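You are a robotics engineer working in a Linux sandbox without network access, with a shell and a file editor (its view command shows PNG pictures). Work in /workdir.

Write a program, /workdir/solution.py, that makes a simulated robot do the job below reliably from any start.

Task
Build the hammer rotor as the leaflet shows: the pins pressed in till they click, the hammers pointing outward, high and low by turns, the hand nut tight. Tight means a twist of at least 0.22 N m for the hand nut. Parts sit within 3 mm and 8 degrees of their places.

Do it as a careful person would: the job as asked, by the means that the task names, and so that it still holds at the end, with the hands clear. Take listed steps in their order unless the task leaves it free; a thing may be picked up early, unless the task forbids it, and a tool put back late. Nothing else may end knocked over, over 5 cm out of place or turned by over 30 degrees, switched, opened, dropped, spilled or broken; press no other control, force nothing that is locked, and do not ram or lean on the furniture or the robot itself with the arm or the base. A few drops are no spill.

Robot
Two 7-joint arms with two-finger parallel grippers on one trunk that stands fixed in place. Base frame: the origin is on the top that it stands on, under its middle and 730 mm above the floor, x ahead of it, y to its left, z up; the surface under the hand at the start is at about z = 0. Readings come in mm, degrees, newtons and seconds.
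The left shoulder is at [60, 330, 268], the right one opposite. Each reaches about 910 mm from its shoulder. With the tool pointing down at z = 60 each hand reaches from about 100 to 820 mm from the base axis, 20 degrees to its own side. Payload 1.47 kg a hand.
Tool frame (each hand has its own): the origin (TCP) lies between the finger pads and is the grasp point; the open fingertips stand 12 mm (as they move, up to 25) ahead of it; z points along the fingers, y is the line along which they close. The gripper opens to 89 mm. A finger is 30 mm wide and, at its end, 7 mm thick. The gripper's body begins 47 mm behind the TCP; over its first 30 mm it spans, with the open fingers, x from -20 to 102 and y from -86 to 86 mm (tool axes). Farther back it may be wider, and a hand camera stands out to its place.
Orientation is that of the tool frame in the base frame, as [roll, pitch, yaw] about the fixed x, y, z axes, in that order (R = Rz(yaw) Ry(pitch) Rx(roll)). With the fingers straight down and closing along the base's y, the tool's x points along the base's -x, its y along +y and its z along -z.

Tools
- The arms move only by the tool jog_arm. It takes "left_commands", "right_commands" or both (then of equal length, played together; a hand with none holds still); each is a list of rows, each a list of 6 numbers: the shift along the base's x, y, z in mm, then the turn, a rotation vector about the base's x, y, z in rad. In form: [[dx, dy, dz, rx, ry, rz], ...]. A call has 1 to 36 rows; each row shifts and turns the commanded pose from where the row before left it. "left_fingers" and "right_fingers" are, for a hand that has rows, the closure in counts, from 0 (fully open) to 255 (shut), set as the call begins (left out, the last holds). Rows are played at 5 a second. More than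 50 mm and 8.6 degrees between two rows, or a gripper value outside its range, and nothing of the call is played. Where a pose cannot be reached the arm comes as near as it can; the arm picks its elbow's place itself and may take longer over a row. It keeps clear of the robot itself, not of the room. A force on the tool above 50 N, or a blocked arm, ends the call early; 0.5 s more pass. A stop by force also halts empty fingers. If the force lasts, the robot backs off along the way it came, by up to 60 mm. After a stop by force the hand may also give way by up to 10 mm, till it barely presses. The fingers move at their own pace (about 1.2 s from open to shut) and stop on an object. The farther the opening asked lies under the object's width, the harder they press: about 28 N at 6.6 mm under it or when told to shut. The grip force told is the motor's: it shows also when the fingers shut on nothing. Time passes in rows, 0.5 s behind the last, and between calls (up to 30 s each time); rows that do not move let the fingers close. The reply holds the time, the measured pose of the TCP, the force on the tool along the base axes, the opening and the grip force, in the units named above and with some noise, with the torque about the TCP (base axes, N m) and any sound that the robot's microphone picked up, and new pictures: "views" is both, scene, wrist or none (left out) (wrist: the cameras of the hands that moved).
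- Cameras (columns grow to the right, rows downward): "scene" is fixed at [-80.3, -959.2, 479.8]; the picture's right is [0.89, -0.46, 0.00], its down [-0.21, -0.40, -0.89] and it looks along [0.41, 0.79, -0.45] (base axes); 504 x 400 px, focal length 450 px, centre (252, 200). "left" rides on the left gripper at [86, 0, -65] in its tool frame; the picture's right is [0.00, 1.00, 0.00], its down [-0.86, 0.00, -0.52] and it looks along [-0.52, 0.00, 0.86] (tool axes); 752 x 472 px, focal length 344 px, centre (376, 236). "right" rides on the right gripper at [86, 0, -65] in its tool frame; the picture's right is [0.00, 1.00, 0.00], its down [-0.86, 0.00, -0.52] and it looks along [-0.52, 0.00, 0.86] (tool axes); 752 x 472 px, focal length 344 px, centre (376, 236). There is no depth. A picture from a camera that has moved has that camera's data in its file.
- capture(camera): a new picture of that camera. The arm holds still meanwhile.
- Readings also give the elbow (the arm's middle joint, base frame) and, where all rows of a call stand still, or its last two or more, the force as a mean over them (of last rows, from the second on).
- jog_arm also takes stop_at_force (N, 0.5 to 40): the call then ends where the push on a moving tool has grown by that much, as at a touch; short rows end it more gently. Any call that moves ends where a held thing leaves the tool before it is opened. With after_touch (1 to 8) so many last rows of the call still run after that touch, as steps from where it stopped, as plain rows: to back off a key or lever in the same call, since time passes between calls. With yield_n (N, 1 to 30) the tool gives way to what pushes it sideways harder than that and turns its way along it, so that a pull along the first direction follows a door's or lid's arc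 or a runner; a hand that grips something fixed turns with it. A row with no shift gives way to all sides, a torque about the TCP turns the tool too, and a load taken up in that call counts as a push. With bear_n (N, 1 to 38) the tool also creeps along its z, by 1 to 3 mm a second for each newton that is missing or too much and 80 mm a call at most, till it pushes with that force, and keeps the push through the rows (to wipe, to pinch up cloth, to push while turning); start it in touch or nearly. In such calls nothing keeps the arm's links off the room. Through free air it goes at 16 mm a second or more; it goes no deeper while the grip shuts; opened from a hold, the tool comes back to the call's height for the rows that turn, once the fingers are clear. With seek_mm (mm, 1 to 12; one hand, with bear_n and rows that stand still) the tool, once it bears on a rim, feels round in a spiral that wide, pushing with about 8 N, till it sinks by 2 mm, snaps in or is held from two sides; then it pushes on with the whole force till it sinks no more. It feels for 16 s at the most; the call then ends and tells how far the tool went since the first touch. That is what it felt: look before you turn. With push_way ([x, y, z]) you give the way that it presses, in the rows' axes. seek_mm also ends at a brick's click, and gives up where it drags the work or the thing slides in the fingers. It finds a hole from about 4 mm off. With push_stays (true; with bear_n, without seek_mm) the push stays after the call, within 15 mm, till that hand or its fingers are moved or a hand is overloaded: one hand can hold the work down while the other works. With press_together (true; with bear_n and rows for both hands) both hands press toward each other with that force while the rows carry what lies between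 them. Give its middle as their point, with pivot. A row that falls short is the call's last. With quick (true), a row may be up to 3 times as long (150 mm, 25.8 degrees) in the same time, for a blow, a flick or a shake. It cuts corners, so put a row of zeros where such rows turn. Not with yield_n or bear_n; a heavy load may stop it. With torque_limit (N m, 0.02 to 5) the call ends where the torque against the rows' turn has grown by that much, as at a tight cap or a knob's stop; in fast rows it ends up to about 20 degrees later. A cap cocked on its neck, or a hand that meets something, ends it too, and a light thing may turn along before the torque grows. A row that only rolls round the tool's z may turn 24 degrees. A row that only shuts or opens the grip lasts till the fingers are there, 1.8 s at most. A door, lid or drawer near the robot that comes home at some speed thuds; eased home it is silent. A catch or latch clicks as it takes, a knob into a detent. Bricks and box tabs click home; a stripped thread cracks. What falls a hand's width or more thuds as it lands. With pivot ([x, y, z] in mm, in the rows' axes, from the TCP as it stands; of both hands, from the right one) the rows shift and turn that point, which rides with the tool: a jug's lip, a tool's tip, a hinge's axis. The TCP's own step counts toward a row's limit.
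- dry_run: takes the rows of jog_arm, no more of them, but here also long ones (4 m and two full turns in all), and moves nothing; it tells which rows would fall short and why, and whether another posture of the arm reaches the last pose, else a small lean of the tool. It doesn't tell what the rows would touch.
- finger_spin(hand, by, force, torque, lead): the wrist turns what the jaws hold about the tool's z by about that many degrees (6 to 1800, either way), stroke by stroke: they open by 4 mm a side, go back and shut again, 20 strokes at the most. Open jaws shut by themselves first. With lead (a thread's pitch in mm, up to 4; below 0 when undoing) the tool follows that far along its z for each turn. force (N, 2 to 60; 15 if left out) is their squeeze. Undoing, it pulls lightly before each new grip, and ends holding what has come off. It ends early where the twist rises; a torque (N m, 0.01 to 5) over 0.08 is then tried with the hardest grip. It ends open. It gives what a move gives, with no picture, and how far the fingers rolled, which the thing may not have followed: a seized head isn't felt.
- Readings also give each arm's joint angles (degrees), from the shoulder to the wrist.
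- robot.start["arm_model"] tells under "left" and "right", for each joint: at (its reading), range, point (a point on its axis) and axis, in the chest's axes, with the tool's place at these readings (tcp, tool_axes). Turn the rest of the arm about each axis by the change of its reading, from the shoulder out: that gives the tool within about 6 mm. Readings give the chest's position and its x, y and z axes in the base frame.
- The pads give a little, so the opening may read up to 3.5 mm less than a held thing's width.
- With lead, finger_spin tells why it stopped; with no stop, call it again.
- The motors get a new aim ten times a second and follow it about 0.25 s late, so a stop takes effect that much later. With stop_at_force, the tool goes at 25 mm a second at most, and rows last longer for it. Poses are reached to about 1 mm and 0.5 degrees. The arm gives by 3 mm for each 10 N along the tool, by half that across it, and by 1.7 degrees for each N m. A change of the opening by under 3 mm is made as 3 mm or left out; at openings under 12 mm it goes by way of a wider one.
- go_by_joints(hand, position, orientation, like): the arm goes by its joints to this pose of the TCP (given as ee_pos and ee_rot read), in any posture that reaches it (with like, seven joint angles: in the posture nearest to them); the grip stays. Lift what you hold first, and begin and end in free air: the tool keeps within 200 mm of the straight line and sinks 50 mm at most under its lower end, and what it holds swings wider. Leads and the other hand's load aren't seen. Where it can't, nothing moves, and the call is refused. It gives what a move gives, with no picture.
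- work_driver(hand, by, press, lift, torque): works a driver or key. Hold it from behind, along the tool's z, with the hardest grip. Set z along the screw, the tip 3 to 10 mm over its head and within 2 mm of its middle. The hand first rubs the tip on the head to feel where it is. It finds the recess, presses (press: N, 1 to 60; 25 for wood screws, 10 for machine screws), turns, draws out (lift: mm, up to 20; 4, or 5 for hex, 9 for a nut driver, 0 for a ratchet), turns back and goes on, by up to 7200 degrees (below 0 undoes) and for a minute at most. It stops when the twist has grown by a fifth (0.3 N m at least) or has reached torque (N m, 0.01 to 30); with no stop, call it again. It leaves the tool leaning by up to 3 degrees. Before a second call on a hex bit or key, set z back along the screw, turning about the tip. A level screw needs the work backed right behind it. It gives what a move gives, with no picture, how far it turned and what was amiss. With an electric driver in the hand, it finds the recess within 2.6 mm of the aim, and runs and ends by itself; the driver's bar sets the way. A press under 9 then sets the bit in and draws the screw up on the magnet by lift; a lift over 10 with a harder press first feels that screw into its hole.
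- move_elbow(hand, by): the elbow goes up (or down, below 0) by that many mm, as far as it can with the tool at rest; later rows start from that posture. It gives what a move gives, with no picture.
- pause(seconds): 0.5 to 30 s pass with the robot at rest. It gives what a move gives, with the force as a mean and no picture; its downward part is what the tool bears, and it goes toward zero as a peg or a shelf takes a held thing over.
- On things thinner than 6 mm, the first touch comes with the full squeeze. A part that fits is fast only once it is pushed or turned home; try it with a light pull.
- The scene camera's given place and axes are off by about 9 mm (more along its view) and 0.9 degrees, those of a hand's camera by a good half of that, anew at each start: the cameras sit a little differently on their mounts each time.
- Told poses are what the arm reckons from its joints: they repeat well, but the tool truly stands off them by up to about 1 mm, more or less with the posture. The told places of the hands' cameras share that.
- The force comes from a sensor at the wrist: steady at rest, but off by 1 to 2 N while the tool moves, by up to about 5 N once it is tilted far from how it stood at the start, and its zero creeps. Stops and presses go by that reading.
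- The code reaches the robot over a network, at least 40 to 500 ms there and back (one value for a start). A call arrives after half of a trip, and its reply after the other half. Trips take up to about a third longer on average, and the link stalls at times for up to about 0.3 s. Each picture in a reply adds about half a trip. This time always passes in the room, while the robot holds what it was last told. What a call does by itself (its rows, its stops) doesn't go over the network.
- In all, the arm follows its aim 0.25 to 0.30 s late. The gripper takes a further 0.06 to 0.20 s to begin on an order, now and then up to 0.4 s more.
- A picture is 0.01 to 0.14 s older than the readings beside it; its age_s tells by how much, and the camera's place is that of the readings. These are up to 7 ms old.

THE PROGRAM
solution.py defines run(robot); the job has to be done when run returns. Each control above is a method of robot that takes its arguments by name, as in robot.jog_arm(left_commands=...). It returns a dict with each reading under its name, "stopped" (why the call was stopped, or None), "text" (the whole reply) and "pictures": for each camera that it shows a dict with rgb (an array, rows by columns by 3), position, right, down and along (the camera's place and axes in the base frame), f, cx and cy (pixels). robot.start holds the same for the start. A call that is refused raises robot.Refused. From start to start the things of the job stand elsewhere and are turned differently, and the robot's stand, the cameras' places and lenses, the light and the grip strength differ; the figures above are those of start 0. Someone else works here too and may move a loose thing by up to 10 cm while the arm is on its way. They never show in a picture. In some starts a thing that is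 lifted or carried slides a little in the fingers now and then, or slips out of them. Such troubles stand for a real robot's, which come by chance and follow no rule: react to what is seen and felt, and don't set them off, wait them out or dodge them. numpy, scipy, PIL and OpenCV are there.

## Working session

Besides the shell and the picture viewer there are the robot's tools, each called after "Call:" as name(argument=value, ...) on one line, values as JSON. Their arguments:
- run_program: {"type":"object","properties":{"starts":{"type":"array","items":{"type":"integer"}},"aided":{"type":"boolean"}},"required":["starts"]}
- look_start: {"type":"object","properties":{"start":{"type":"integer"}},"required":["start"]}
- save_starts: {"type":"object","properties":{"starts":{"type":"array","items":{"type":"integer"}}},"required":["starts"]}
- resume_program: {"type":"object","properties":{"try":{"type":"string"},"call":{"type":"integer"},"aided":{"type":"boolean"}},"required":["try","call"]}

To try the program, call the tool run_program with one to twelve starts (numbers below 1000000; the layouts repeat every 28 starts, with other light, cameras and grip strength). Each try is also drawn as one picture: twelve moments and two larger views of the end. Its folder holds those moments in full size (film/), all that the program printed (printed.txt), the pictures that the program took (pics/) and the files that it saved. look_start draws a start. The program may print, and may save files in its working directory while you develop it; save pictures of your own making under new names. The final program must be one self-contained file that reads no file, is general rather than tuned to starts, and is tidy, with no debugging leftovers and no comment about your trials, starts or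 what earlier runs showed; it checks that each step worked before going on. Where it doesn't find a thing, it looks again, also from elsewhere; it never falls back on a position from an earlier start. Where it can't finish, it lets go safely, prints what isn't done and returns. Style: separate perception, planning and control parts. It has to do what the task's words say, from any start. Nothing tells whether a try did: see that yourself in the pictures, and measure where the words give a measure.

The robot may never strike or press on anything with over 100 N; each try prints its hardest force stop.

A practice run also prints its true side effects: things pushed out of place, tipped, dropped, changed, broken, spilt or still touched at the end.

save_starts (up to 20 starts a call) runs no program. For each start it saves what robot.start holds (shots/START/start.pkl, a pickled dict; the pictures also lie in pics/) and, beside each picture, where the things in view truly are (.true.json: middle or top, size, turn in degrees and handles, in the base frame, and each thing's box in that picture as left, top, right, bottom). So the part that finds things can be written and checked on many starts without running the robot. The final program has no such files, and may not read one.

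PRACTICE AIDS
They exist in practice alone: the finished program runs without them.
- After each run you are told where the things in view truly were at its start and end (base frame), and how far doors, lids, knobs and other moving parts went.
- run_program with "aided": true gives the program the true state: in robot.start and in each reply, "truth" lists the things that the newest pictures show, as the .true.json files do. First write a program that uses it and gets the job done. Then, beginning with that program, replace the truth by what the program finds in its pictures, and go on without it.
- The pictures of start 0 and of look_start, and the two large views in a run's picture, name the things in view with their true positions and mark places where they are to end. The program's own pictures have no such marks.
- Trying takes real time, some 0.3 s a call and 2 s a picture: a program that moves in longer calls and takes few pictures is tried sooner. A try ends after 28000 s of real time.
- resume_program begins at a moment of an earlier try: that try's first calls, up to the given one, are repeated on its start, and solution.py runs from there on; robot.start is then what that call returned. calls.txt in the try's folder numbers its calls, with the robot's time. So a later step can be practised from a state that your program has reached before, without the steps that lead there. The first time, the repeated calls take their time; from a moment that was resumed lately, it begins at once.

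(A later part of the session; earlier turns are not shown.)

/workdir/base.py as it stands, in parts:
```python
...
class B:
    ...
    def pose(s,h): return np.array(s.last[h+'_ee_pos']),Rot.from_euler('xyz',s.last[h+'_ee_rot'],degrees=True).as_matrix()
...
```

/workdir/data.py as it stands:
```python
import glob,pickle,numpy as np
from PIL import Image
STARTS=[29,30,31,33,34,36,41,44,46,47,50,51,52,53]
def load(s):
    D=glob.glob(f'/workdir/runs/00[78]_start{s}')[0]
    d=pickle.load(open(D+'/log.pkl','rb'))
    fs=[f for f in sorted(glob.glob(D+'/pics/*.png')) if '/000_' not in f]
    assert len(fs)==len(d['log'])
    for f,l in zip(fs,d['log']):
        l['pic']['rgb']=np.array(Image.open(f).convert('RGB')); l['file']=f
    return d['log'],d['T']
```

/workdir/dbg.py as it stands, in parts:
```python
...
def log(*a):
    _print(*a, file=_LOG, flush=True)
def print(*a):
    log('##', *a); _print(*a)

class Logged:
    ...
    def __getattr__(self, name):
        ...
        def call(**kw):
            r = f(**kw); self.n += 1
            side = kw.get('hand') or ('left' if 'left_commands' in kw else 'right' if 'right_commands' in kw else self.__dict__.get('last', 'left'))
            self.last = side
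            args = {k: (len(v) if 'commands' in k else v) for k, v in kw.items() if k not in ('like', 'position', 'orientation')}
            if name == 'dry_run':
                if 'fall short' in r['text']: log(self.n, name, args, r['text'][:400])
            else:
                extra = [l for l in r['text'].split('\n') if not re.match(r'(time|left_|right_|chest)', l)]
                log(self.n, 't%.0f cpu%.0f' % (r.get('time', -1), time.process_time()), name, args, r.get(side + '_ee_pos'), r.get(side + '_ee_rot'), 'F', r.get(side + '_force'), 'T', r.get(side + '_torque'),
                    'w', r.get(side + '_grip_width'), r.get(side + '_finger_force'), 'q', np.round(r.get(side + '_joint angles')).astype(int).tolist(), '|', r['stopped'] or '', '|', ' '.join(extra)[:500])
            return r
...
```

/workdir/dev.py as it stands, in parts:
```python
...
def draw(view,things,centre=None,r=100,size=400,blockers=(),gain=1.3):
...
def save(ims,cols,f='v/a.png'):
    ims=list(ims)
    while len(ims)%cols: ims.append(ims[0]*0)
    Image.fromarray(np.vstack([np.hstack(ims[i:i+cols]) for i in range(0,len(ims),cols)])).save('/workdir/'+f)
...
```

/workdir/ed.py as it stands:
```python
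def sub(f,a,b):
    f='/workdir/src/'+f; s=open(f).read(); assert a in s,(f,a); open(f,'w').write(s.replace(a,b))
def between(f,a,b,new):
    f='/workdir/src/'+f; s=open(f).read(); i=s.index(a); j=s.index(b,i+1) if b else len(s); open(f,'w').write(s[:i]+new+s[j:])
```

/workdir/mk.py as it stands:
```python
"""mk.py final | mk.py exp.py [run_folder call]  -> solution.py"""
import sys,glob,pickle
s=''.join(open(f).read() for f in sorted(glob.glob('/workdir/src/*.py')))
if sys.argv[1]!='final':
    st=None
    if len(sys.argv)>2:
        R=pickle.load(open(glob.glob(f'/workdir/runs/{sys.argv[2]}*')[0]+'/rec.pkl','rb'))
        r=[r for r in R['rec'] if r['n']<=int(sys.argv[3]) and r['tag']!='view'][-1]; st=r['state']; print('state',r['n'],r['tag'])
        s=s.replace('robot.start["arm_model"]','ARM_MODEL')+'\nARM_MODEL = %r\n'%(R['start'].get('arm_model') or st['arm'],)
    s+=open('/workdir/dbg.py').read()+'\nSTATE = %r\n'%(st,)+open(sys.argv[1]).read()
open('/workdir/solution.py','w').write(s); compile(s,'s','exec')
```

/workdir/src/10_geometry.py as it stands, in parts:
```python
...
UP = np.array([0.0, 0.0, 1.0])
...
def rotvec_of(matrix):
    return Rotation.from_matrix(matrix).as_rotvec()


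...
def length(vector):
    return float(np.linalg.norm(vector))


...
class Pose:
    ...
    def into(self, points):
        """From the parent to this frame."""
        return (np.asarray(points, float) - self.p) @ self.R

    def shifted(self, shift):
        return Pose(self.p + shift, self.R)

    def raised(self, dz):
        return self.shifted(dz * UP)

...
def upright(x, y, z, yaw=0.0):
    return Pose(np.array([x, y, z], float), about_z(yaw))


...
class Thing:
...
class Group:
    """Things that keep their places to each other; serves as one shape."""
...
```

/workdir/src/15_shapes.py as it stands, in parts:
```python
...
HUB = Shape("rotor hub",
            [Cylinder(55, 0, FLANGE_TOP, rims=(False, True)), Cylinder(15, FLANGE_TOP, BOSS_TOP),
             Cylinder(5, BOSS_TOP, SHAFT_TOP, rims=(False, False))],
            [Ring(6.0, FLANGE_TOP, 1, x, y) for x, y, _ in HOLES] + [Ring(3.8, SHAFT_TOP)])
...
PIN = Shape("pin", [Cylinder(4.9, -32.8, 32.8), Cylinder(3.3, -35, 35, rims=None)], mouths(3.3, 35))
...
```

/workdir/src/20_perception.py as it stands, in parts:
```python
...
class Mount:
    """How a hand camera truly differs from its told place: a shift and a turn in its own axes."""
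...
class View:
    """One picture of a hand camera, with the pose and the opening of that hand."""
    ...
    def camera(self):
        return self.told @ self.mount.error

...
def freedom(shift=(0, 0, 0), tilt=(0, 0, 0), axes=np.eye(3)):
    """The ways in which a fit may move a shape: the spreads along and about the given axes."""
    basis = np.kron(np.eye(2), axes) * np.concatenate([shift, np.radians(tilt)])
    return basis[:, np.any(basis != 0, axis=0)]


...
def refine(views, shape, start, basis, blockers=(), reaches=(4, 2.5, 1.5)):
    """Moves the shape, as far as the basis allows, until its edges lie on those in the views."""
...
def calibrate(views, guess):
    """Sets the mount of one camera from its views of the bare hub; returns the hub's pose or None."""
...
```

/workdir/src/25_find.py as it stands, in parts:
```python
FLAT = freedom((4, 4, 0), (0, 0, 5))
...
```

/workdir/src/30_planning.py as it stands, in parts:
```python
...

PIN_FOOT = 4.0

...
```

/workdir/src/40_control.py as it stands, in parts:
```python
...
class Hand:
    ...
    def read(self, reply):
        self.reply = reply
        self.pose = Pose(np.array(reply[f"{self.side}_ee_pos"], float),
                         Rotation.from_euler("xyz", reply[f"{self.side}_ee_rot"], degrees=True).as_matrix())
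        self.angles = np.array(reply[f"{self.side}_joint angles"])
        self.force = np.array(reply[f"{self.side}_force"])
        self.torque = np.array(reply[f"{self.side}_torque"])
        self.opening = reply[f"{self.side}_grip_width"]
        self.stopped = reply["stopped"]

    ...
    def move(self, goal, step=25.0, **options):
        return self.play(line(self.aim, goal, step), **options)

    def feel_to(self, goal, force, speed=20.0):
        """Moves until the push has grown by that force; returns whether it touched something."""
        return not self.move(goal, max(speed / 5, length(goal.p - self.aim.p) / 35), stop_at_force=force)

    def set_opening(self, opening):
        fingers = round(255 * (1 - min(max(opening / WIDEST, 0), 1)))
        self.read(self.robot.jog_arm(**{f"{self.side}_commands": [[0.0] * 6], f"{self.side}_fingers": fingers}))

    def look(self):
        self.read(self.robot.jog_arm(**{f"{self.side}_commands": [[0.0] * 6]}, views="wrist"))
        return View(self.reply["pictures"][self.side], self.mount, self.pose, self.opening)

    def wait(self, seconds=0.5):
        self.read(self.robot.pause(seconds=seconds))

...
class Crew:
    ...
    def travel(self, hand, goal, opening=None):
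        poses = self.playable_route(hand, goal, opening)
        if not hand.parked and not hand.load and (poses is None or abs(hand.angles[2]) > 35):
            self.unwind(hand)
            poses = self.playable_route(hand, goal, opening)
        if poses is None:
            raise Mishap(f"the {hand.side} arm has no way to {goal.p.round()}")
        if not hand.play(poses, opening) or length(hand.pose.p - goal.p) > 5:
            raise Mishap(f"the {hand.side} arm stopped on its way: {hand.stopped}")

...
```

```bash
cd /workdir && sed -i "s/(time|left_|right_|chest)/(time|left_|right_|chest|left joints|right joints)/" dbg.py; sed 's/left joints allow[^]]*]//; s/right joints allow[^]]*]//' runs/011_start0/log.txt > /tmp/l; tail -32 /tmp/l | cut -c1-330; grep -n "dry_run\|go_by" /tmp/l | cut -c1-250
```

```text
136 t248 cpu44 jog_arm {'left_commands': 1, 'views': 'wrist'} [454.9, 237.5, 144.6] [-180.0, 0.0, -13.8] F [0.0, -0.4, 0.3] T [0.07, -0.01, 0.0] w 25.9 0.1 q [-25, -7, 38, 138, 6, 48, -5] |  | 
## hover [-0.13  0.04  0.  ] 0.6543057609736577 78
137 t253 cpu44 jog_arm {'left_commands': 18, 'stop_at_force': 6} [455.2, 237.4, 74.1] [-180.0, 0.1, -13.8] F [0.0, -0.4, 0.4] T [0.07, -0.02, 0.0] w 25.9 0.0 q [-24, 4, 37, 142, -5, 35, 3] |  | 
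## False
138 t254 cpu44 jog_arm {'left_commands': 1, 'left_fingers': 255} [455.3, 237.4, 74.1] [-180.0, 0.0, -13.7] F [0.1, -0.3, 0.4] T [0.06, -0.03, 0.0] w 9.4 27.5 q [-24, 4, 37, 142, -5, 35, 3] |  | 
139 t255 cpu44 jog_arm {'left_commands': 1, 'views': 'wrist'} [455.3, 237.4, 74.1] [-180.0, 0.0, -13.7] F [0.1, -0.4, 0.3] T [0.08, -0.03, 0.0] w 9.4 27.9 q [-24, 4, 37, 142, -5, 35, 3] |  | 
## grip [ 0.22 -0.45  0.  ] 0.47963372773878665 57
## inhand [ 0.08  0.68 31.1 ] [ 0.    0.   32.04]
140 t256 cpu44 jog_arm {'left_commands': 5} [455.3, 236.7, 114.3] [180.0, 0.0, -13.8] F [0.1, -0.5, -0.2] T [0.08, -0.01, -0.01] w 9.4 28.0 q [-24, -2, 38, 140, 2, 42, -2] |  | 
142 t261 cpu44 jog_arm {'left_commands': 14} [425.0, -154.5, 97.1] [179.8, -0.1, 5.8] F [0.0, -0.4, 0.0] T [0.08, -0.01, -0.01] w 9.4 28.2 q [20, 42, 42, 91, -32, 59, 78] |  | 
143 t261 cpu44 jog_arm {'left_commands': 1, 'views': 'wrist'} [425.2, -154.2, 97.3] [179.8, -0.1, 5.8] F [0.1, -0.4, 0.0] T [0.08, -0.01, -0.01] w 9.4 28.2 q [20, 42, 42, 91, -32, 60, 77] |  | 
## held [-1.81  0.38 32.52] 0.4041367155807155 0.544692465021315 80
## rotor [-1.29 -0.36  0.  ] -0.43302258659279147 0.6977752884116729 141
== mark 143 over
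## target [ 423.9  -154.48   70.1 ]
144 t265 cpu45 jog_arm {'left_commands': 21, 'stop_at_force': 5} [424.0, -154.6, 77.2] [179.8, -0.1, 5.6] F [0.5, -1.7, -0.7] T [0.01, -0.04, -0.02] w 9.4 27.9 q [21, 44, 41, 92, -32, 57, 78] | stopped in row 16 (left hand): the force on the tool changed by as much as was asked; the commanded pose now lies on the row's line, as 
145 t266 cpu45 pause {'seconds': 0.5} [424.0, -154.6, 77.2] [179.8, -0.1, 5.6] F [0.5, -1.1, -2.1] T [0.03, -0.04, -0.02] w 9.4 28.6 q [21, 44, 41, 92, -32, 57, 78] |  | 
146 t269 cpu45 jog_arm {'left_commands': 34, 'stop_at_force': 8} [424.3, -154.7, 75.4] [179.8, -0.1, 5.6] F [-0.1, -1.4, -1.0] T [0.03, -0.04, -0.01] w 9.4 27.7 q [21, 44, 41, 92, -32, 57, 78] | stopped in row 10 (left hand): the force on the tool changed by as much as was asked; the commanded pose now lies on the row's line, as
147 t270 cpu45 pause {'seconds': 0.5} [424.3, -154.7, 75.4] [179.8, -0.1, 5.6] F [0.1, -0.7, -1.5] T [0.03, -0.04, -0.02] w 9.4 27.8 q [21, 44, 41, 92, -32, 57, 78] |  | 
148 t272 cpu45 jog_arm {'left_commands': 32, 'stop_at_force': 8} [424.6, -154.9, 75.3] [-180.0, 0.1, 5.6] F [0.1, -0.9, 0.4] T [0.09, -0.07, -0.01] w 9.4 28.0 q [22, 44, 41, 91, -32, 57, 78] | stopped in row 9 (left hand): the force on the tool changed by as much as was asked; the commanded pose now lies on the row's line, as fa
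149 t274 cpu45 pause {'seconds': 0.5} [424.4, -154.7, 75.3] [179.8, 0.0, 5.6] F [1.9, -2.1, 0.2] T [0.02, -0.13, -0.01] w 9.4 27.6 q [21, 44, 41, 92, -32, 57, 78] |  | 
150 t276 cpu45 jog_arm {'left_commands': 32, 'stop_at_force': 8} [424.2, -154.7, 75.0] [179.9, -0.2, 5.6] F [0.7, -0.8, 0.9] T [0.05, -0.1, -0.01] w 9.4 28.2 q [22, 44, 40, 92, -32, 57, 78] | stopped in row 8 (left hand): the force on the tool changed by as much as was asked; the commanded pose now lies on the row's line, as far
151 t277 cpu45 pause {'seconds': 0.5} [424.5, -154.7, 75.0] [179.9, 0.2, 5.6] F [1.2, -2.4, 0.0] T [-0.03, -0.11, -0.02] w 9.4 27.6 q [22, 44, 40, 91, -32, 57, 78] |  | 
152 t279 cpu45 jog_arm {'left_commands': 32, 'stop_at_force': 8} [424.6, -154.8, 74.7] [-179.9, 0.2, 5.5] F [0.6, -1.2, 0.3] T [0.01, -0.11, -0.01] w 9.4 28.1 q [22, 44, 40, 91, -32, 57, 77] | stopped in row 8 (left hand): the force on the tool changed by as much as was asked; the commanded pose now lies on the row's line, as fa
153 t280 cpu45 pause {'seconds': 0.5} [424.5, -154.6, 74.7] [179.9, 0.1, 5.6] F [1.9, -2.7, -1.6] T [-0.04, -0.16, 0.0] w 9.4 27.6 q [22, 44, 40, 91, -32, 57, 78] |  | 
154 t281 cpu45 jog_arm {'left_commands': 1, 'views': 'wrist'} [424.4, -154.6, 74.7] [179.9, 0.1, 5.6] F [1.8, -2.6, -1.6] T [-0.05, -0.16, -0.01] w 9.4 28.1 q [22, 44, 40, 91, -32, 57, 78] |  | 
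155 t282 cpu45 jog_arm {'left_commands': 1, 'left_fingers': 181} [424.4, -153.5, 74.9] [179.9, 0.1, 5.6] F [0.0, -0.4, 0.7] T [0.07, -0.01, 0.0] w 25.5 0.0 q [22, 44, 40, 92, -32, 57, 78] |  | 
156 t283 cpu45 jog_arm {'left_commands': 2} [424.3, -153.2, 125.4] [179.9, 0.0, 5.6] F [-0.3, -0.3, 0.8] T [0.04, -0.06, -0.01] w 25.5 0.0 q [21, 39, 42, 90, -28, 62, 76] |  | 
157 t284 cpu45 jog_arm {'left_commands': 1, 'views': 'wrist'} [424.3, -153.4, 125.3] [179.9, 0.1, 5.6] F [-0.4, -0.4, 0.6] T [0.07, -0.07, -0.01] w 25.5 0.0 q [21, 39, 42, 90, -28, 62, 76] |  | 
## pin [42.12  0.27 42.97] 0.6698234085772063
## [{'name': 'hammer pin', 'centre': [425.0, -154.0, 43.0], 'size': [10.0, 10.0, 70.0], 'yaw': -72.0, 'tilt': 0, 'foot_top_z': [8.0, 78.0]}]
== mark 157 end
2:2 t6 cpu1 go_by_joints {'hand': 'right'} [249.1, -599.9, 369.8] [-180.0, 0.0, -55.1] F [0.1, -0.1, 0.0] T [0.0, 0.01, 0.0] w 88.9 0.1 q [-56, -28, 1, 120, 0, 88, 0] |  | 
4:4 t10 cpu1 go_by_joints {'hand': 'left'} [249.0, 600.5, 370.0] [179.9, 0.1, 55.2] F [0.0, 0.1, 0.1] T [0.0, -0.02, 0.0] w 88.9 0.2 q [-56, -28, 0, 120, 0, 88, 0] |  | 
16:22 t31 cpu1 go_by_joints {'hand': 'right'} [249.0, -599.7, 369.7] [180.0, -0.1, -55.0] F [0.3, -0.4, 0.3] T [0.07, 0.06, 0.0] w 0.0 23.2 q [-56, -28, 1, 120, 0, 88, 0] |  | 
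20:28 t40 cpu1 go_by_joints {'hand': 'right'} [248.9, -600.0, 369.8] [179.9, 0.2, -54.8] F [0.1, 0.0, 0.1] T [-0.01, 0.01, 0.01] w 0.0 23.1 q [-56, -28, 1, 120, 0, 88, -1] |  | 
24:34 t49 cpu2 go_by_joints {'hand': 'right'} [248.0, -600.9, 369.7] [-179.9, 0.1, -54.9] F [0.1, 0.2, 0.1] T [-0.03, 0.02, 0.0] w 0.0 22.3 q [-56, -28, 1, 120, 0, 88, -1] |  | 
28:40 t57 cpu2 go_by_joints {'hand': 'right'} [249.5, -599.0, 369.9] [-179.8, 0.0, -55.0] F [0.2, -0.1, 0.1] T [0.01, 0.03, 0.0] w 0.0 22.6 q [-56, -28, 1, 120, 1, 88, 0] |  | 
41:60 t79 cpu2 go_by_joints {'hand': 'left'} [248.9, 600.7, 369.7] [-180.0, -0.1, 54.9] F [0.0, 0.0, 0.6] T [0.01, -0.01, 0.01] w 0.0 22.6 q [-56, -28, 1, 120, 0, 88, -1] |  | 
45:66 t88 cpu2 go_by_joints {'hand': 'left'} [248.5, 600.2, 369.6] [-179.9, 0.0, 55.1] F [0.0, -0.2, 0.5] T [0.02, -0.02, -0.01] w 0.0 22.6 q [-56, -28, 1, 120, 0, 88, 0] |  | 
49:72 t98 cpu3 go_by_joints {'hand': 'left'} [247.5, 601.1, 369.0] [179.7, 0.3, 55.0] F [0.0, -0.1, 0.5] T [0.03, -0.01, 0.0] w 0.0 23.1 q [-56, -28, 0, 120, 1, 88, -1] |  | 
53:78 t113 cpu11 go_by_joints {'hand': 'left'} [248.2, 601.4, 369.2] [-180.0, -0.1, 54.9] F [0.2, -0.3, 0.7] T [0.07, 0.02, 0.0] w 0.0 22.4 q [-56, -28, 1, 120, 0, 88, -1] |  | 
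57:84 t124 cpu12 go_by_joints {'hand': 'left'} [248.9, 600.6, 369.5] [-180.0, 0.2, 55.0] F [0.3, 0.0, 0.6] T [0.02, 0.01, 0.0] w 0.0 22.8 q [-56, -28, 1, 120, 0, 88, -1] |  | 
61:90 t135 cpu12 go_by_joints {'hand': 'left'} [248.9, 600.5, 369.2] [179.9, -0.1, 54.7] F [0.2, -0.5, 0.7] T [0.07, 0.02, -0.01] w 0.0 22.5 q [-56, -28, 1, 120, 0, 88, -1] |  | 
65:96 t150 cpu12 go_by_joints {'hand': 'left'} [250.0, 600.0, 370.0] [179.9, -0.1, 55.2] F [0.2, -0.5, 0.6] T [0.09, 0.02, 0.0] w 0.0 23.1 q [-56, -28, 1, 120, 0, 88, 0] |  | 
69:102 t162 cpu13 go_by_joints {'hand': 'left'} [249.4, 600.6, 370.3] [179.9, -0.2, 55.0] F [0.4, -0.2, 0.6] T [0.04, 0.04, 0.0] w 0.0 22.5 q [-56, -28, 1, 120, 0, 88, 0] |  | 
74:108 t176 cpu14 go_by_joints {'hand': 'left'} [250.0, 599.5, 370.5] [179.9, -0.2, 55.0] F [0.4, -0.3, 0.4] T [0.05, 0.05, -0.01] w 0.0 22.3 q [-56, -28, 1, 120, 1, 88, 0] |  | 
85:125 t202 cpu15 go_by_joints {'hand': 'right'} [247.3, -600.7, 370.7] [-179.6, 0.0, -55.4] F [-0.4, 0.0, 0.1] T [-0.02, -0.07, 0.0] w 0.0 22.3 q [-56, -28, 0, 120, 1, 88, 0] |  | 
110:131 t242 cpu44 go_by_joints {'hand': 'right'} [248.8, -600.1, 369.6] [-179.9, 0.1, -55.0] F [0.4, 0.2, 0.2] T [-0.02, 0.05, 0.0] w 0.0 22.7 q [-57, -28, 1, 120, 1, 88, -1] |  | 
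```

```bash
cd /workdir && grep "^146" /tmp/l | cut -c200-; sed -n 1,112p /tmp/l | grep -v "views\|##" | sed -E 's/ F \[.* q / q /' | cut -c1-150 | awk 'NR<=22 || NR>=48'
```

```text
ped in row 10 (left hand): the force on the tool changed by as much as was asked; the commanded pose now lies on the row's line, as far along as the tool got |  stopped in row 10 (left hand): the force on the tool changed by as much as was asked; the commanded pose now lies on the row's line, as far along as the tool got
1 t2 cpu1 jog_arm {'right_commands': 5} [557.0, -320.1, 370.4] [180.0, 0.2, 179.9] q [112, -32, -85, 87, -32, 96, -155] |  | 
2 t6 cpu1 go_by_joints {'hand': 'right'} [249.1, -599.9, 369.8] [-180.0, 0.0, -55.1] q [-56, -28, 1, 120, 0, 88, 0] |  | 
3 t7 cpu1 jog_arm {'left_commands': 1} [381.6, 86.6, 370.0] [-180.0, 0.0, 179.9] q [37, -14, 0, 108, 0, 86, -143] |  | 
4 t10 cpu1 go_by_joints {'hand': 'left'} [249.0, 600.5, 370.0] [179.9, 0.1, 55.2] q [-56, -28, 0, 120, 0, 88, 0] |  | 
6 t12 cpu1 jog_arm {'right_commands': 8, 'right_fingers': 255} [274.6, -590.1, 347.9] [179.8, -22.1, 0.4] q [-41, -40, -16, 136, 8, 70, -57] |  | 
9 t16 cpu1 jog_arm {'right_commands': 5, 'right_fingers': 255} [443.3, -521.1, 347.6] [179.8, -22.1, 0.2] q [-32, -25, 1, 128, 14, 59, -37] |  | 
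12 t20 cpu1 jog_arm {'right_commands': 7, 'right_fingers': 255} [275.1, -329.3, 347.0] [-179.8, -22.3, -0.1] q [-27, -76, 10, 151, 19, 84, -21] |  | 
15 t23 cpu1 jog_arm {'right_commands': 5, 'right_fingers': 255} [445.9, -258.7, 347.2] [-179.8, -22.0, 0.0] q [-34, -43, 34, 134, 27, 63, -12] |  | 
18 t26 cpu1 jog_arm {'right_commands': 8, 'right_fingers': 255} [597.4, -114.7, 375.0] [179.8, 0.2, -59.8] q [-122, -38, 113, 58, 36, 103, 64] |  | 
21 t28 cpu1 jog_arm {'right_commands': 1} [597.6, -115.6, 369.7] [179.8, 0.2, -59.9] q [-121, -38, 112, 60, 35, 102, 64] |  | 
22 t31 cpu1 go_by_joints {'hand': 'right'} [249.0, -599.7, 369.7] [180.0, -0.1, -55.0] q [-56, -28, 1, 120, 0, 88, 0] |  | 
24 t35 cpu1 jog_arm {'right_commands': 15, 'right_fingers': 255} [589.5, -75.4, 347.6] [-180.0, -22.1, -90.0] q [-126, -53, 114, 35, 27, 114, 102] |  
27 t36 cpu1 jog_arm {'right_commands': 1} [588.9, -75.7, 357.7] [-179.9, -22.0, -89.9] q [-135, -55, 119, 21, 28, 120, 104] |  | right hand out of rea
28 t40 cpu1 go_by_joints {'hand': 'right'} [248.9, -600.0, 369.8] [179.9, 0.2, -54.8] q [-56, -28, 1, 120, 0, 88, -1] |  | 
30 t44 cpu2 jog_arm {'right_commands': 14, 'right_fingers': 255} [435.8, -60.7, 347.7] [-179.8, -22.1, 0.0] q [-36, -42, 58, 120, 30, 65, 12] |  | 
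33 t47 cpu2 jog_arm {'right_commands': 1} [435.9, -60.9, 370.5] [-179.8, -22.1, -0.1] q [-37, -41, 57, 116, 29, 68, 13] |  | 
34 t49 cpu2 go_by_joints {'hand': 'right'} [248.0, -600.9, 369.7] [-179.9, 0.1, -54.9] q [-56, -28, 1, 120, 0, 88, -1] |  | 
36 t52 cpu2 jog_arm {'right_commands': 13, 'right_fingers': 255} [234.6, -88.7, 347.9] [180.0, -21.7, 0.0] q [-26, -87, 38, 135, 44, 100, 4] |  | 
39 t54 cpu2 jog_arm {'right_commands': 1} [234.9, -89.3, 370.8] [-179.9, -21.8, -0.1] q [-27, -84, 36, 131, 42, 100, 5] |  | 
40 t57 cpu2 go_by_joints {'hand': 'right'} [249.5, -599.0, 369.9] [-179.8, 0.0, -55.0] q [-56, -28, 1, 120, 1, 88, 0] |  | 
42 t58 cpu2 jog_arm {'right_commands': 1} [248.9, -600.2, 369.9] [-179.8, -0.1, -55.0] q [-56, -28, 1, 120, 1, 88, -1] |  | 
44 t61 cpu2 jog_arm {'left_commands': 8, 'left_fingers': 255} [275.0, 589.8, 347.7] [-180.0, -22.1, -0.2] q [-40, -40, -16, 136, 8, 70, -56] |  | 
101 t159 cpu13 jog_arm {'left_commands': 8} [441.3, -150.0, 369.5] [179.9, 0.0, -45.0] q [-109, -43, 129, 40, 34, 106, -5] |  | 
102 t162 cpu13 go_by_joints {'hand': 'left'} [249.4, 600.6, 370.3] [179.9, -0.2, 55.0] q [-56, -28, 1, 120, 0, 88, 0] |  | 
104 t167 cpu13 jog_arm {'left_commands': 19, 'left_fingers': 255} [346.0, -135.3, 181.8] [-179.8, -0.1, 74.7] q [-61, -62, 88, 98, 62, 88, 96] |  | 
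107 t172 cpu14 jog_arm {'left_commands': 8} [345.5, -135.6, 368.9] [-179.9, 0.1, 75.1] q [-71, -49, 83, 71, 52, 108, 105] |  | 
108 t176 cpu14 go_by_joints {'hand': 'left'} [250.0, 599.5, 370.5] [179.9, -0.2, 55.0] q [-56, -28, 1, 120, 1, 88, 0] |  | 
110 t177 cpu14 jog_arm {'left_commands': 1} [249.5, 601.1, 370.3] [179.8, -0.1, 55.0] q [-56, -28, 1, 120, 0, 88, -1] |  | 
112 t182 cpu14 jog_arm {'right_commands': 22, 'right_fingers': 255} [403.5, -63.4, 286.8] [-179.8, 0.1, 125.1] q [5, -10, 31, 116, 5, 72, -92] |  | 
115 t187 cpu14 jog_arm {'right_commands': 15, 'right_fingers': 255} [468.8, -239.2, 287.0] [179.6, -0.1, 4.9] q [-18, -13, 28, 119, 6, 72, 2] |  | 
118 t192 cpu14 jog_arm {'right_commands': 19, 'right_fingers': 255} [344.0, -206.9, 182.1] [180.0, 0.0, 155.1] q [14, -29, 9, 152, 5, 57, -136] |  | 
121 t197 cpu15 jog_arm {'right_commands': 15, 'right_fingers': 255} [375.5, -115.0, 182.2] [179.7, 0.1, 35.1] q [-8, -18, 40, 139, 14, 56, -12] |  | 
124 t200 cpu15 jog_arm {'right_commands': 8} [375.1, -115.8, 369.2] [179.7, 0.0, 35.2] q [-8, -23, 33, 112, 12, 88, -13] |  | 
125 t202 cpu15 go_by_joints {'hand': 'right'} [247.3, -600.7, 370.7] [-179.6, 0.0, -55.4] q [-56, -28, 0, 120, 1, 88, 0] |  | 
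127 t206 cpu15 jog_arm {'right_commands': 12, 'right_fingers': 255} [437.9, -188.4, 182.6] [179.7, 0.2, -84.7] q [-56, -30, 70, 133, 32, 62, 80] |  | 
== mark 128 bearings
130 t239 cpu44 jog_arm {'right_commands': 8} [437.3, -188.0, 369.9] [-180.0, 0.1, -84.8] q [-52, -30, 54, 107, 24, 92, 83] |  | 
131 t242 cpu44 go_by_joints {'hand': 'right'} [248.8, -600.1, 369.6] [-179.9, 0.1, -55.0] q [-57, -28, 1, 120, 1, 88, -1] |  | 
133 t243 cpu44 jog_arm {'right_commands': 1} [249.3, -599.9, 369.9] [-180.0, 0.1, -55.0] q [-57, -28, 1, 120, 1, 88, -1] |  | 
135 t247 cpu44 jog_arm {'left_commands': 12, 'left_fingers': 181} [455.3, 238.5, 144.2] [-180.0, 0.0, -13.8] q [-25, -7, 38, 138, 6, 48, -5] |  | 
```

```bash
cd /workdir && python3 - <<'EOF'
from ed import *
sub('40_control.py','(poses is None or abs(hand.angles[2]) > 35)','(poses is None or hand.elbow[2] < 300)')
sub('40_control.py','''        self.force = np''','''        self.elbow = np.array(reply[f"{self.side}_elbow"])
        self.force = np''')
EOF
sed -i "s/astype(int).tolist(), '|', r\['stopped'\] or '', '|'/astype(int).tolist(), 'ez%d' % r[side + '_elbow'][2], 'STOP' if r['stopped'] else '', '|'/; s/' '.join(extra)\[:500\])/' '.join(extra).replace(\"; the commanded pose now lies on the row's line, as far along as the tool got\", '').replace('the force on the tool changed by as much as was asked', 'asked force')[:500])/" dbg.py
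cat > e2.py <<'EOF'
def main(job):
    w=job.world; hand=job.hands[1]
    t=hand.aim.shifted(np.array([424.4,-153.8,74.7])-hand.aim.p)
    hand.feel_to(t.raised(4),5,8); hand.wait()
    for dz in (3,2,1,0,-1,-2,-3,-4,-5,-6,-7,-8,-9,-10):
        hand.read(hand.robot.jog_arm(left_commands=[[0,0,-1,0,0,0],[0]*6,[0]*6]))
        if hand.stopped: break
    hand.aim=hand.pose
    v=hand.look()
    f=refine([v],PIN,hand.pose@hand.load.pose,freedom((2,1,4),(2,5,0),hand.pose.R),[w.rotor]); print('held',hand.pose.into(f.pose.p),f.pose.tilt,f.quality,f.points)
    hand.set_opening(26); hand.move(hand.aim.raised(50)); v=hand.look()
    print([t for t in hand.reply['truth'] if 'pin' in t['name']])
EOF
python3 mk.py e2.py 011 143
```

```text
state 143 over
```

Call:
resume_program(try="011_start0", call=143, aided=true)

```text
start 0: the program ran to its end; ended at 288 s after 20 calls; force stops 0; side effects: none; picture: runs/012_start0/film.png
truly, at the start (base frame, mm): rotor hub middle [386.0, -169.0, 53.0], turned -69.0 degrees; short spacer middle [290.0, 71.0, 13.0], turned -104.0 degrees; mill hammer middle [291.0, -388.0, 19.0], turned -3.0 degrees; long spacer middle [491.0, 157.0, 23.0], turned -106.0 degrees; long spacer middle [326.0, 252.0, 23.0], turned -116.0 degrees; mill hammer middle [288.0, -444.0, 19.0], turned -6.0 degrees; short spacer middle [248.0, 52.0, 13.0], turned -14.0 degrees; mill hammer middle [286.0, -500.0, 19.0], turned -5.0 degrees; long spacer middle [512.0, 58.0, 23.0], turned 108.0 degrees; long spacer middle [410.0, 260.0, 23.0], turned -112.0 degrees; mill hammer middle [283.0, -556.0, 19.0], turned -1.0 degrees; rotor disc middle [441.0, -402.0, 20.0], turned -110.0 degrees; rotor washer middle [393.0, -548.0, 17.0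], turned -93.0 degrees; hammer pin middle [456.0, 237.0, 43.0], turned -92.0 degrees; hammer pin middle [454.0, 181.0, 43.0], turned -92.0 degrees; hammer pin middle [453.0, 126.0, 43.0], turned -92.0 degrees
truly, at the end (base frame, mm): rotor hub middle [386.0, -169.0, 53.0], turned -69.0 degrees; short spacer middle [290.0, 71.0, 13.0], turned -104.0 degrees; mill hammer middle [291.0, -388.0, 19.0], turned -3.0 degrees; long spacer middle [491.0, 157.0, 23.0], turned -106.0 degrees; long spacer middle [326.0, 252.0, 23.0], turned -116.0 degrees; mill hammer middle [288.0, -444.0, 19.0], turned -6.0 degrees; short spacer middle [110.0, 45.0, 5.0], turned 103.0 degrees; short spacer middle [248.0, 52.0, 13.0], turned -14.0 degrees; mill hammer middle [286.0, -500.0, 19.0], turned -5.0 degrees; long spacer middle [512.0, 58.0, 23.0], turned 108.0 degrees; long spacer middle [410.0, 260.0, 23.0], turned -112.0 degrees; mill hammer middle [283.0, -556.0, 19.0], turned -1.0 degrees; short spacer middle [227.0, 206.0, 13.0], turned 123.0 degrees; rotor disc middle [441.0, -402.0, 20.0], turned -110.0 degrees; rotor washer middle [393.0, -548.0, 17.0], turned -93.0 degrees; hammer pin middle [425.0, -154.0, 41.0], turned -72.0 degrees
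held [ 0.16  0.37 32.23] 2.2721396202983213 0.5730220820840625 63
[{'name': 'hammer pin', 'centre': [425.0, -154.0, 41.0], 'size': [10.0, 10.0, 70.0], 'yaw': -72.0, 'tilt': 0, 'foot_top_z': [6.0, 76.0]}, {'name': 'hammer pin', 'centre': [454.0, 181.0, 43.0], 'size': [10.0, 10.0, 70.0], 'yaw': -92.0, 'tilt': 0, 'foot_top_z': [8.0, 78.0]}]
```

```bash
cd /workdir && cat > lg <<'EOF'
#!/bin/bash
# lg [run-prefix] : compact log of a run (default newest)
d=$(ls -d /workdir/runs/${1}* | tail -1)
sed -E "s/ cpu[0-9]+//; s/'(left|right)_commands': /\1 /; s/'(left|right)_fingers': /f/; s/jog_arm //; s/ q \[[^]]*\]//; s/'//g; s/, / /g" $d/log.txt
EOF
chmod +x lg; ./lg | cut -c1-250
```

```text
1 t264 {left 12 stop_at_force: 5} [424.5 -154.0 80.7] [179.6 0.0 5.7] F [-0.9 -2.0 3.0] T [-0.01 0.02 -0.01] w 9.4 27.7 ez454  | 
2 t266 pause {seconds: 0.5} [424.5 -154.0 80.7] [179.6 0.0 5.7] F [-0.8 -1.8 3.0] T [-0.02 0.03 -0.01] w 9.4 27.8 ez454  | 
3 t267 {left 3} [424.5 -154.1 79.7] [179.8 0.0 5.7] F [0.5 -3.6 1.9] T [-0.08 -0.07 -0.01] w 9.4 27.6 ez453  | 
4 t268 {left 3} [424.4 -154.0 79.7] [179.7 -0.1 5.8] F [0.0 -3.0 3.7] T [-0.05 -0.06 -0.01] w 9.4 28.0 ez453  | 
5 t269 {left 3} [424.4 -154.0 78.3] [179.7 -0.1 5.7] F [0.1 -3.5 3.3] T [-0.07 -0.05 0.0] w 9.4 27.4 ez454  | 
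6 t270 {left 3} [424.4 -154.1 77.8] [179.7 -0.1 5.8] F [-0.1 -2.9 4.5] T [-0.06 -0.03 0.0] w 9.4 27.4 ez454  | 
7 t272 {left 3} [424.2 -154.0 77.7] [179.7 -0.1 5.8] F [-0.2 -2.6 5.2] T [-0.03 -0.02 0.0] w 9.4 27.8 ez454  | 
8 t273 {left 3} [424.3 -154.2 77.1] [179.8 -0.1 5.8] F [-0.6 -2.2 6.3] T [0.0 -0.02 0.0] w 9.4 28.1 ez453  | 
9 t274 {left 3} [424.3 -154.2 76.9] [179.8 -0.1 5.8] F [-0.8 -1.8 7.0] T [0.02 -0.01 0.0] w 9.4 27.3 ez453  | 
10 t275 {left 3} [424.4 -154.1 76.4] [179.8 -0.1 5.8] F [-1.1 -1.5 8.0] T [0.06 0.0 0.0] w 9.4 27.9 ez453  | 
11 t277 {left 3} [424.4 -154.4 74.9] [179.8 0.0 5.8] F [-1.2 -1.4 8.4] T [0.05 0.01 0.0] w 9.4 27.7 ez451  | 
12 t278 {left 3} [424.4 -154.5 74.4] [179.8 0.0 5.8] F [-1.2 -1.4 8.3] T [0.05 0.02 -0.01] w 9.4 27.6 ez451  | 
13 t279 {left 3} [424.3 -154.4 73.0] [179.9 0.0 5.8] F [-1.2 -1.3 8.3] T [0.02 0.01 0.0] w 9.4 27.8 ez451  | heard: snap
14 t280 {left 3} [424.3 -154.4 72.6] [179.9 -0.1 5.8] F [-1.3 -1.2 8.4] T [0.02 0.0 0.0] w 9.4 28.1 ez450  | 
15 t282 {left 3} [424.3 -154.5 72.5] [179.9 -0.1 5.7] F [-1.7 -0.3 10.7] T [0.08 0.02 -0.01] w 9.4 27.9 ez450  | 
16 t283 {left 3} [424.3 -154.6 72.5] [180.0 -0.1 5.7] F [-2.3 0.7 12.6] T [0.13 0.03 -0.01] w 9.4 27.9 ez451  | 
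17 t284 {left 1 views: wrist} [424.3 -154.6 72.5] [180.0 -0.1 5.7] F [-2.3 0.7 12.6] T [0.13 0.04 -0.01] w 9.4 27.7 ez451  | 
## held [ 0.16  0.37 32.23] 2.2721396202983213 0.5730220820840625 63
18 t286 {left 1 f181} [424.2 -154.7 72.2] [179.9 -0.1 5.7] F [-0.1 -0.6 0.8] T [0.09 -0.03 0.0] w 25.5 0.1 ez451  | 
19 t287 {left 2} [423.9 -153.1 115.3] [179.8 -0.1 5.8] F [-0.2 -0.4 0.5] T [0.07 -0.03 -0.02] w 25.5 0.0 ez468  | 
20 t288 {left 1 views: wrist} [424.0 -153.2 115.1] [179.9 -0.1 5.8] F [-0.2 -0.5 0.5] T [0.08 -0.04 -0.02] w 25.5 0.1 ez467  | 
## [{name: hammer pin centre: [425.0 -154.0 41.0] size: [10.0 10.0 70.0] yaw: -72.0 tilt: 0 foot_top_z: [6.0 76.0]} {name: hammer pin centre: [454.0 181.0 43.0] size: [10.0 10.0 70.0] yaw: -92.0 tilt: 0 foot_top_z: [8.0 78.0]}]
== mark 20 end
```

```bash
cd /workdir && sed -i 's/^PIN_FOOT = 4.0/PIN_FOOT = 6.0/' src/30_planning.py
cat >> dev.py <<'EOF'
def loadrun(prefix,which=None):
    D=sorted(glob.glob(f'/workdir/runs/{prefix}*'))[-1]
    R=pickle.load(open(D+'/rec.pkl','rb'))['rec']; V=[r for r in R if r['tag']=='view']
    fs=[f for f in sorted(glob.glob(D+'/pics/*.png')) if '/000_' not in f][-len(V):]
    N={v.name:v for v in globals().values() if isinstance(v,Shape)}
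    P=lambda p,R: Pose(np.array(p),np.array(R)); t=lambda x: Thing(N[x[0]],P(*x[1:]))
    M={h:Mount() for h in('left','right')}
    for h in M: p,Rm,k,*_=R[-1]['state']['hands'][h]; M[h].error=P(p,Rm); M[h].known=k
    out={}
    for r,f in zip(V,fs):
        if which is not None and r['n'] not in which: continue
        r['pic']['rgb']=np.array(Image.open(f).convert('RGB')); v=View(r['pic'],M[r['side']],Pose(*r['tool']),r['opening']); d=r['state']
        v.side=r['side']; v.file=f; v.parts=[t(x) for x in d['parts']]; v.fixtures=[t(x) for x in d['fixtures']]
        v.rotor=Thing(Group('rotor',[t(x) for x in d['members']]),P(*d['rotor'][1:])) if d['rotor'] else None
        l=d['hands'][v.side][4]; v.load=l and Thing(N[l[0]],v.tool@P(*l[1:])); v.things=[x for x in v.parts+v.fixtures[3:]+[v.rotor,v.load] if x]
        out[r['n']]=v
    return out
EOF
cat > t9.py <<'EOF'
from dev import *
V=loadrun('011',[136,139,143,157])
save([draw(v,v.things,size=900,blockers=v.things) for v in V.values()],2)
print([ (v.file) for v in V.values()])
EOF
python3 t9.py
```

```text
['/workdir/runs/011_start0/pics/165_left.png', '/workdir/runs/011_start0/pics/169_left.png', '/workdir/runs/011_start0/pics/173_left.png', '/workdir/runs/011_start0/pics/189_left.png']
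```

View /workdir/v/a.png

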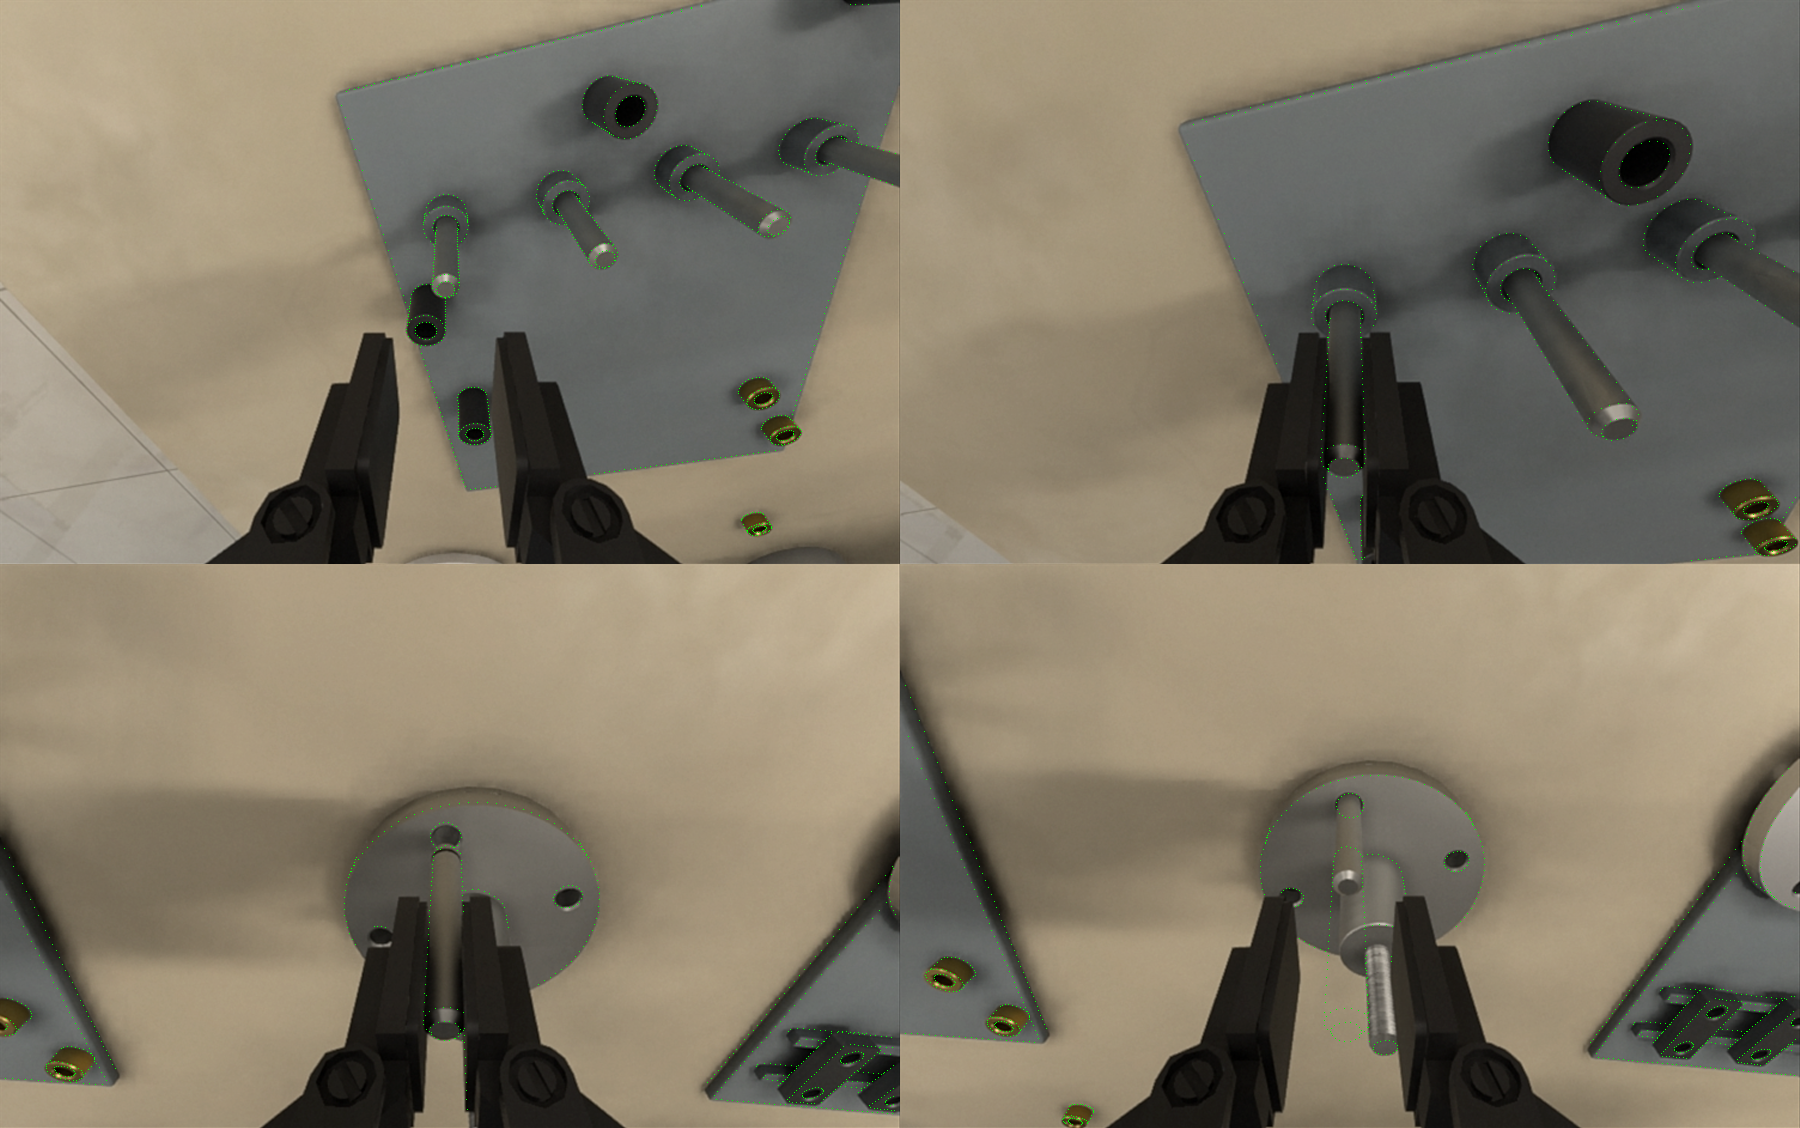

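```bash
cd /workdir && cat > t9.py <<'EOF'
from dev import *
V=loadrun('011'); V2=loadrun('012')
hub=V[143].rotor.pose; hub=upright(385.06,-169.24,0,20.74)
def rep(vs):
  for n,v in vs:
    b=[v.load] if n in(143,17) else []
    o=[]
    for fr in (FLAT,freedom((4,4,2),(0,0,5))):
        f=refine([v],HUB,hub,fr,b); o+=[(f.pose.p-hub.p)@v.tool.R,round(f.pose.yaw-hub.yaw,2),round(f.quality,2)]
    print(n,round(length(v.camera.p-hub.p)),round(v.tool.yaw),*o,f.points)
L=[(n,v) for n,v in V.items() if v.side=='left' and 80<n<110]
near=[(143,V[143]),(157,V[157]),(17,V2[17]),(20,V2[20])]
for n,v in near: v.mount=V[143].mount
rep(L+near); m=V[143].mount; print(m.error.p,np.degrees(rotvec_of(m.error.R)))
hub=calibrate([v for n,v in L+near[1::2]],hub); print(hub.p,m.error.p,np.degrees(rotvec_of(m.error.R)))
rep(L+near)
v=L[0][1]
save([draw(v,[v.fingers],v.tool.out([15,0,10]),90,700,gain=2.5),draw(V[143],[Thing(HUB,hub)],hub.p+18*UP,130,700)],2)
EOF
python3 t9.py
```

```text
81 386 -75 [ 0.31  0.17 -0.  ] -0.9 0.7 [0.06 0.04 0.54] -0.85 0.71 327
87 387 45 [-0.32 -0.18 -0.  ] 0.04 0.67 [-0.43 -0.24  0.25] 0.07 0.67 308
93 267 -165 [ 0.01 -0.07 -0.  ] 0.16 0.75 [ 0.11 -0.14 -0.25] 0.17 0.75 318
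99 268 -45 [-0.14 -0.04 -0.  ] -0.23 0.68 [-0.25  0.02  0.29] -0.22 0.68 328
105 265 75 [ 0.17  0.1  -0.  ] 0.12 0.71 [ 0.33  0.01 -0.39] 0.09 0.71 313
143 197 6 [-0.45  0.39  0.  ] -0.51 0.71 [-0.31  0.35 -0.27] -0.49 0.72 139
157 219 6 [-0.14  0.19  0.  ] -0.38 0.61 [ 0.06  0.17 -0.41] -0.37 0.63 237
17 177 6 [-0.36  0.29 -0.  ] -0.69 0.72 [-0.45  0.31  0.18] -0.82 0.73 146
20 211 6 [-0.27  0.4   0.  ] -0.53 0.62 [-0.17  0.39 -0.16] -0.49 0.63 222
[1.78 2.64 9.96] [-0.07 -0.11  0.3 ]
[ 385.07 -169.29    0.  ] [ 1.55  2.13 10.03] [-0.16 -0.07  0.41]
81 386 -75 [ 0.35  0.22 -0.  ] -0.71 0.7 [0.05 0.08 0.66] -0.67 0.7 326
87 387 45 [-0.24 -0.12 -0.  ] 0.33 0.66 [-0.43 -0.23  0.48] 0.32 0.66 309
93 266 -165 [ 0.02 -0.09 -0.  ] 0.41 0.75 [ 0.08 -0.12 -0.16] 0.42 0.75 318
99 268 -45 [-0.2  -0.12 -0.  ] -0.0 0.68 [-0.33 -0.05  0.37] 0.03 0.68 328
105 265 75 [ 0.24  0.01 -0.  ] 0.36 0.71 [ 0.36 -0.05 -0.33] 0.31 0.71 310
143 197 6 [-0.25  0.18  0.  ] -0.19 0.69 [-0.11  0.14 -0.26] -0.17 0.69 154
157 219 6 [ 0.02 -0.03 -0.  ] -0.14 0.63 [ 0.17 -0.05 -0.27] -0.16 0.63 240
17 177 6 [-0.09  0.03 -0.  ] -0.48 0.72 [-0.2   0.06  0.2 ] -0.66 0.72 146
20 211 6 [-0.05  0.15  0.  ] -0.29 0.63 [-0.05  0.15  0.  ] -0.3 0.63 223
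```

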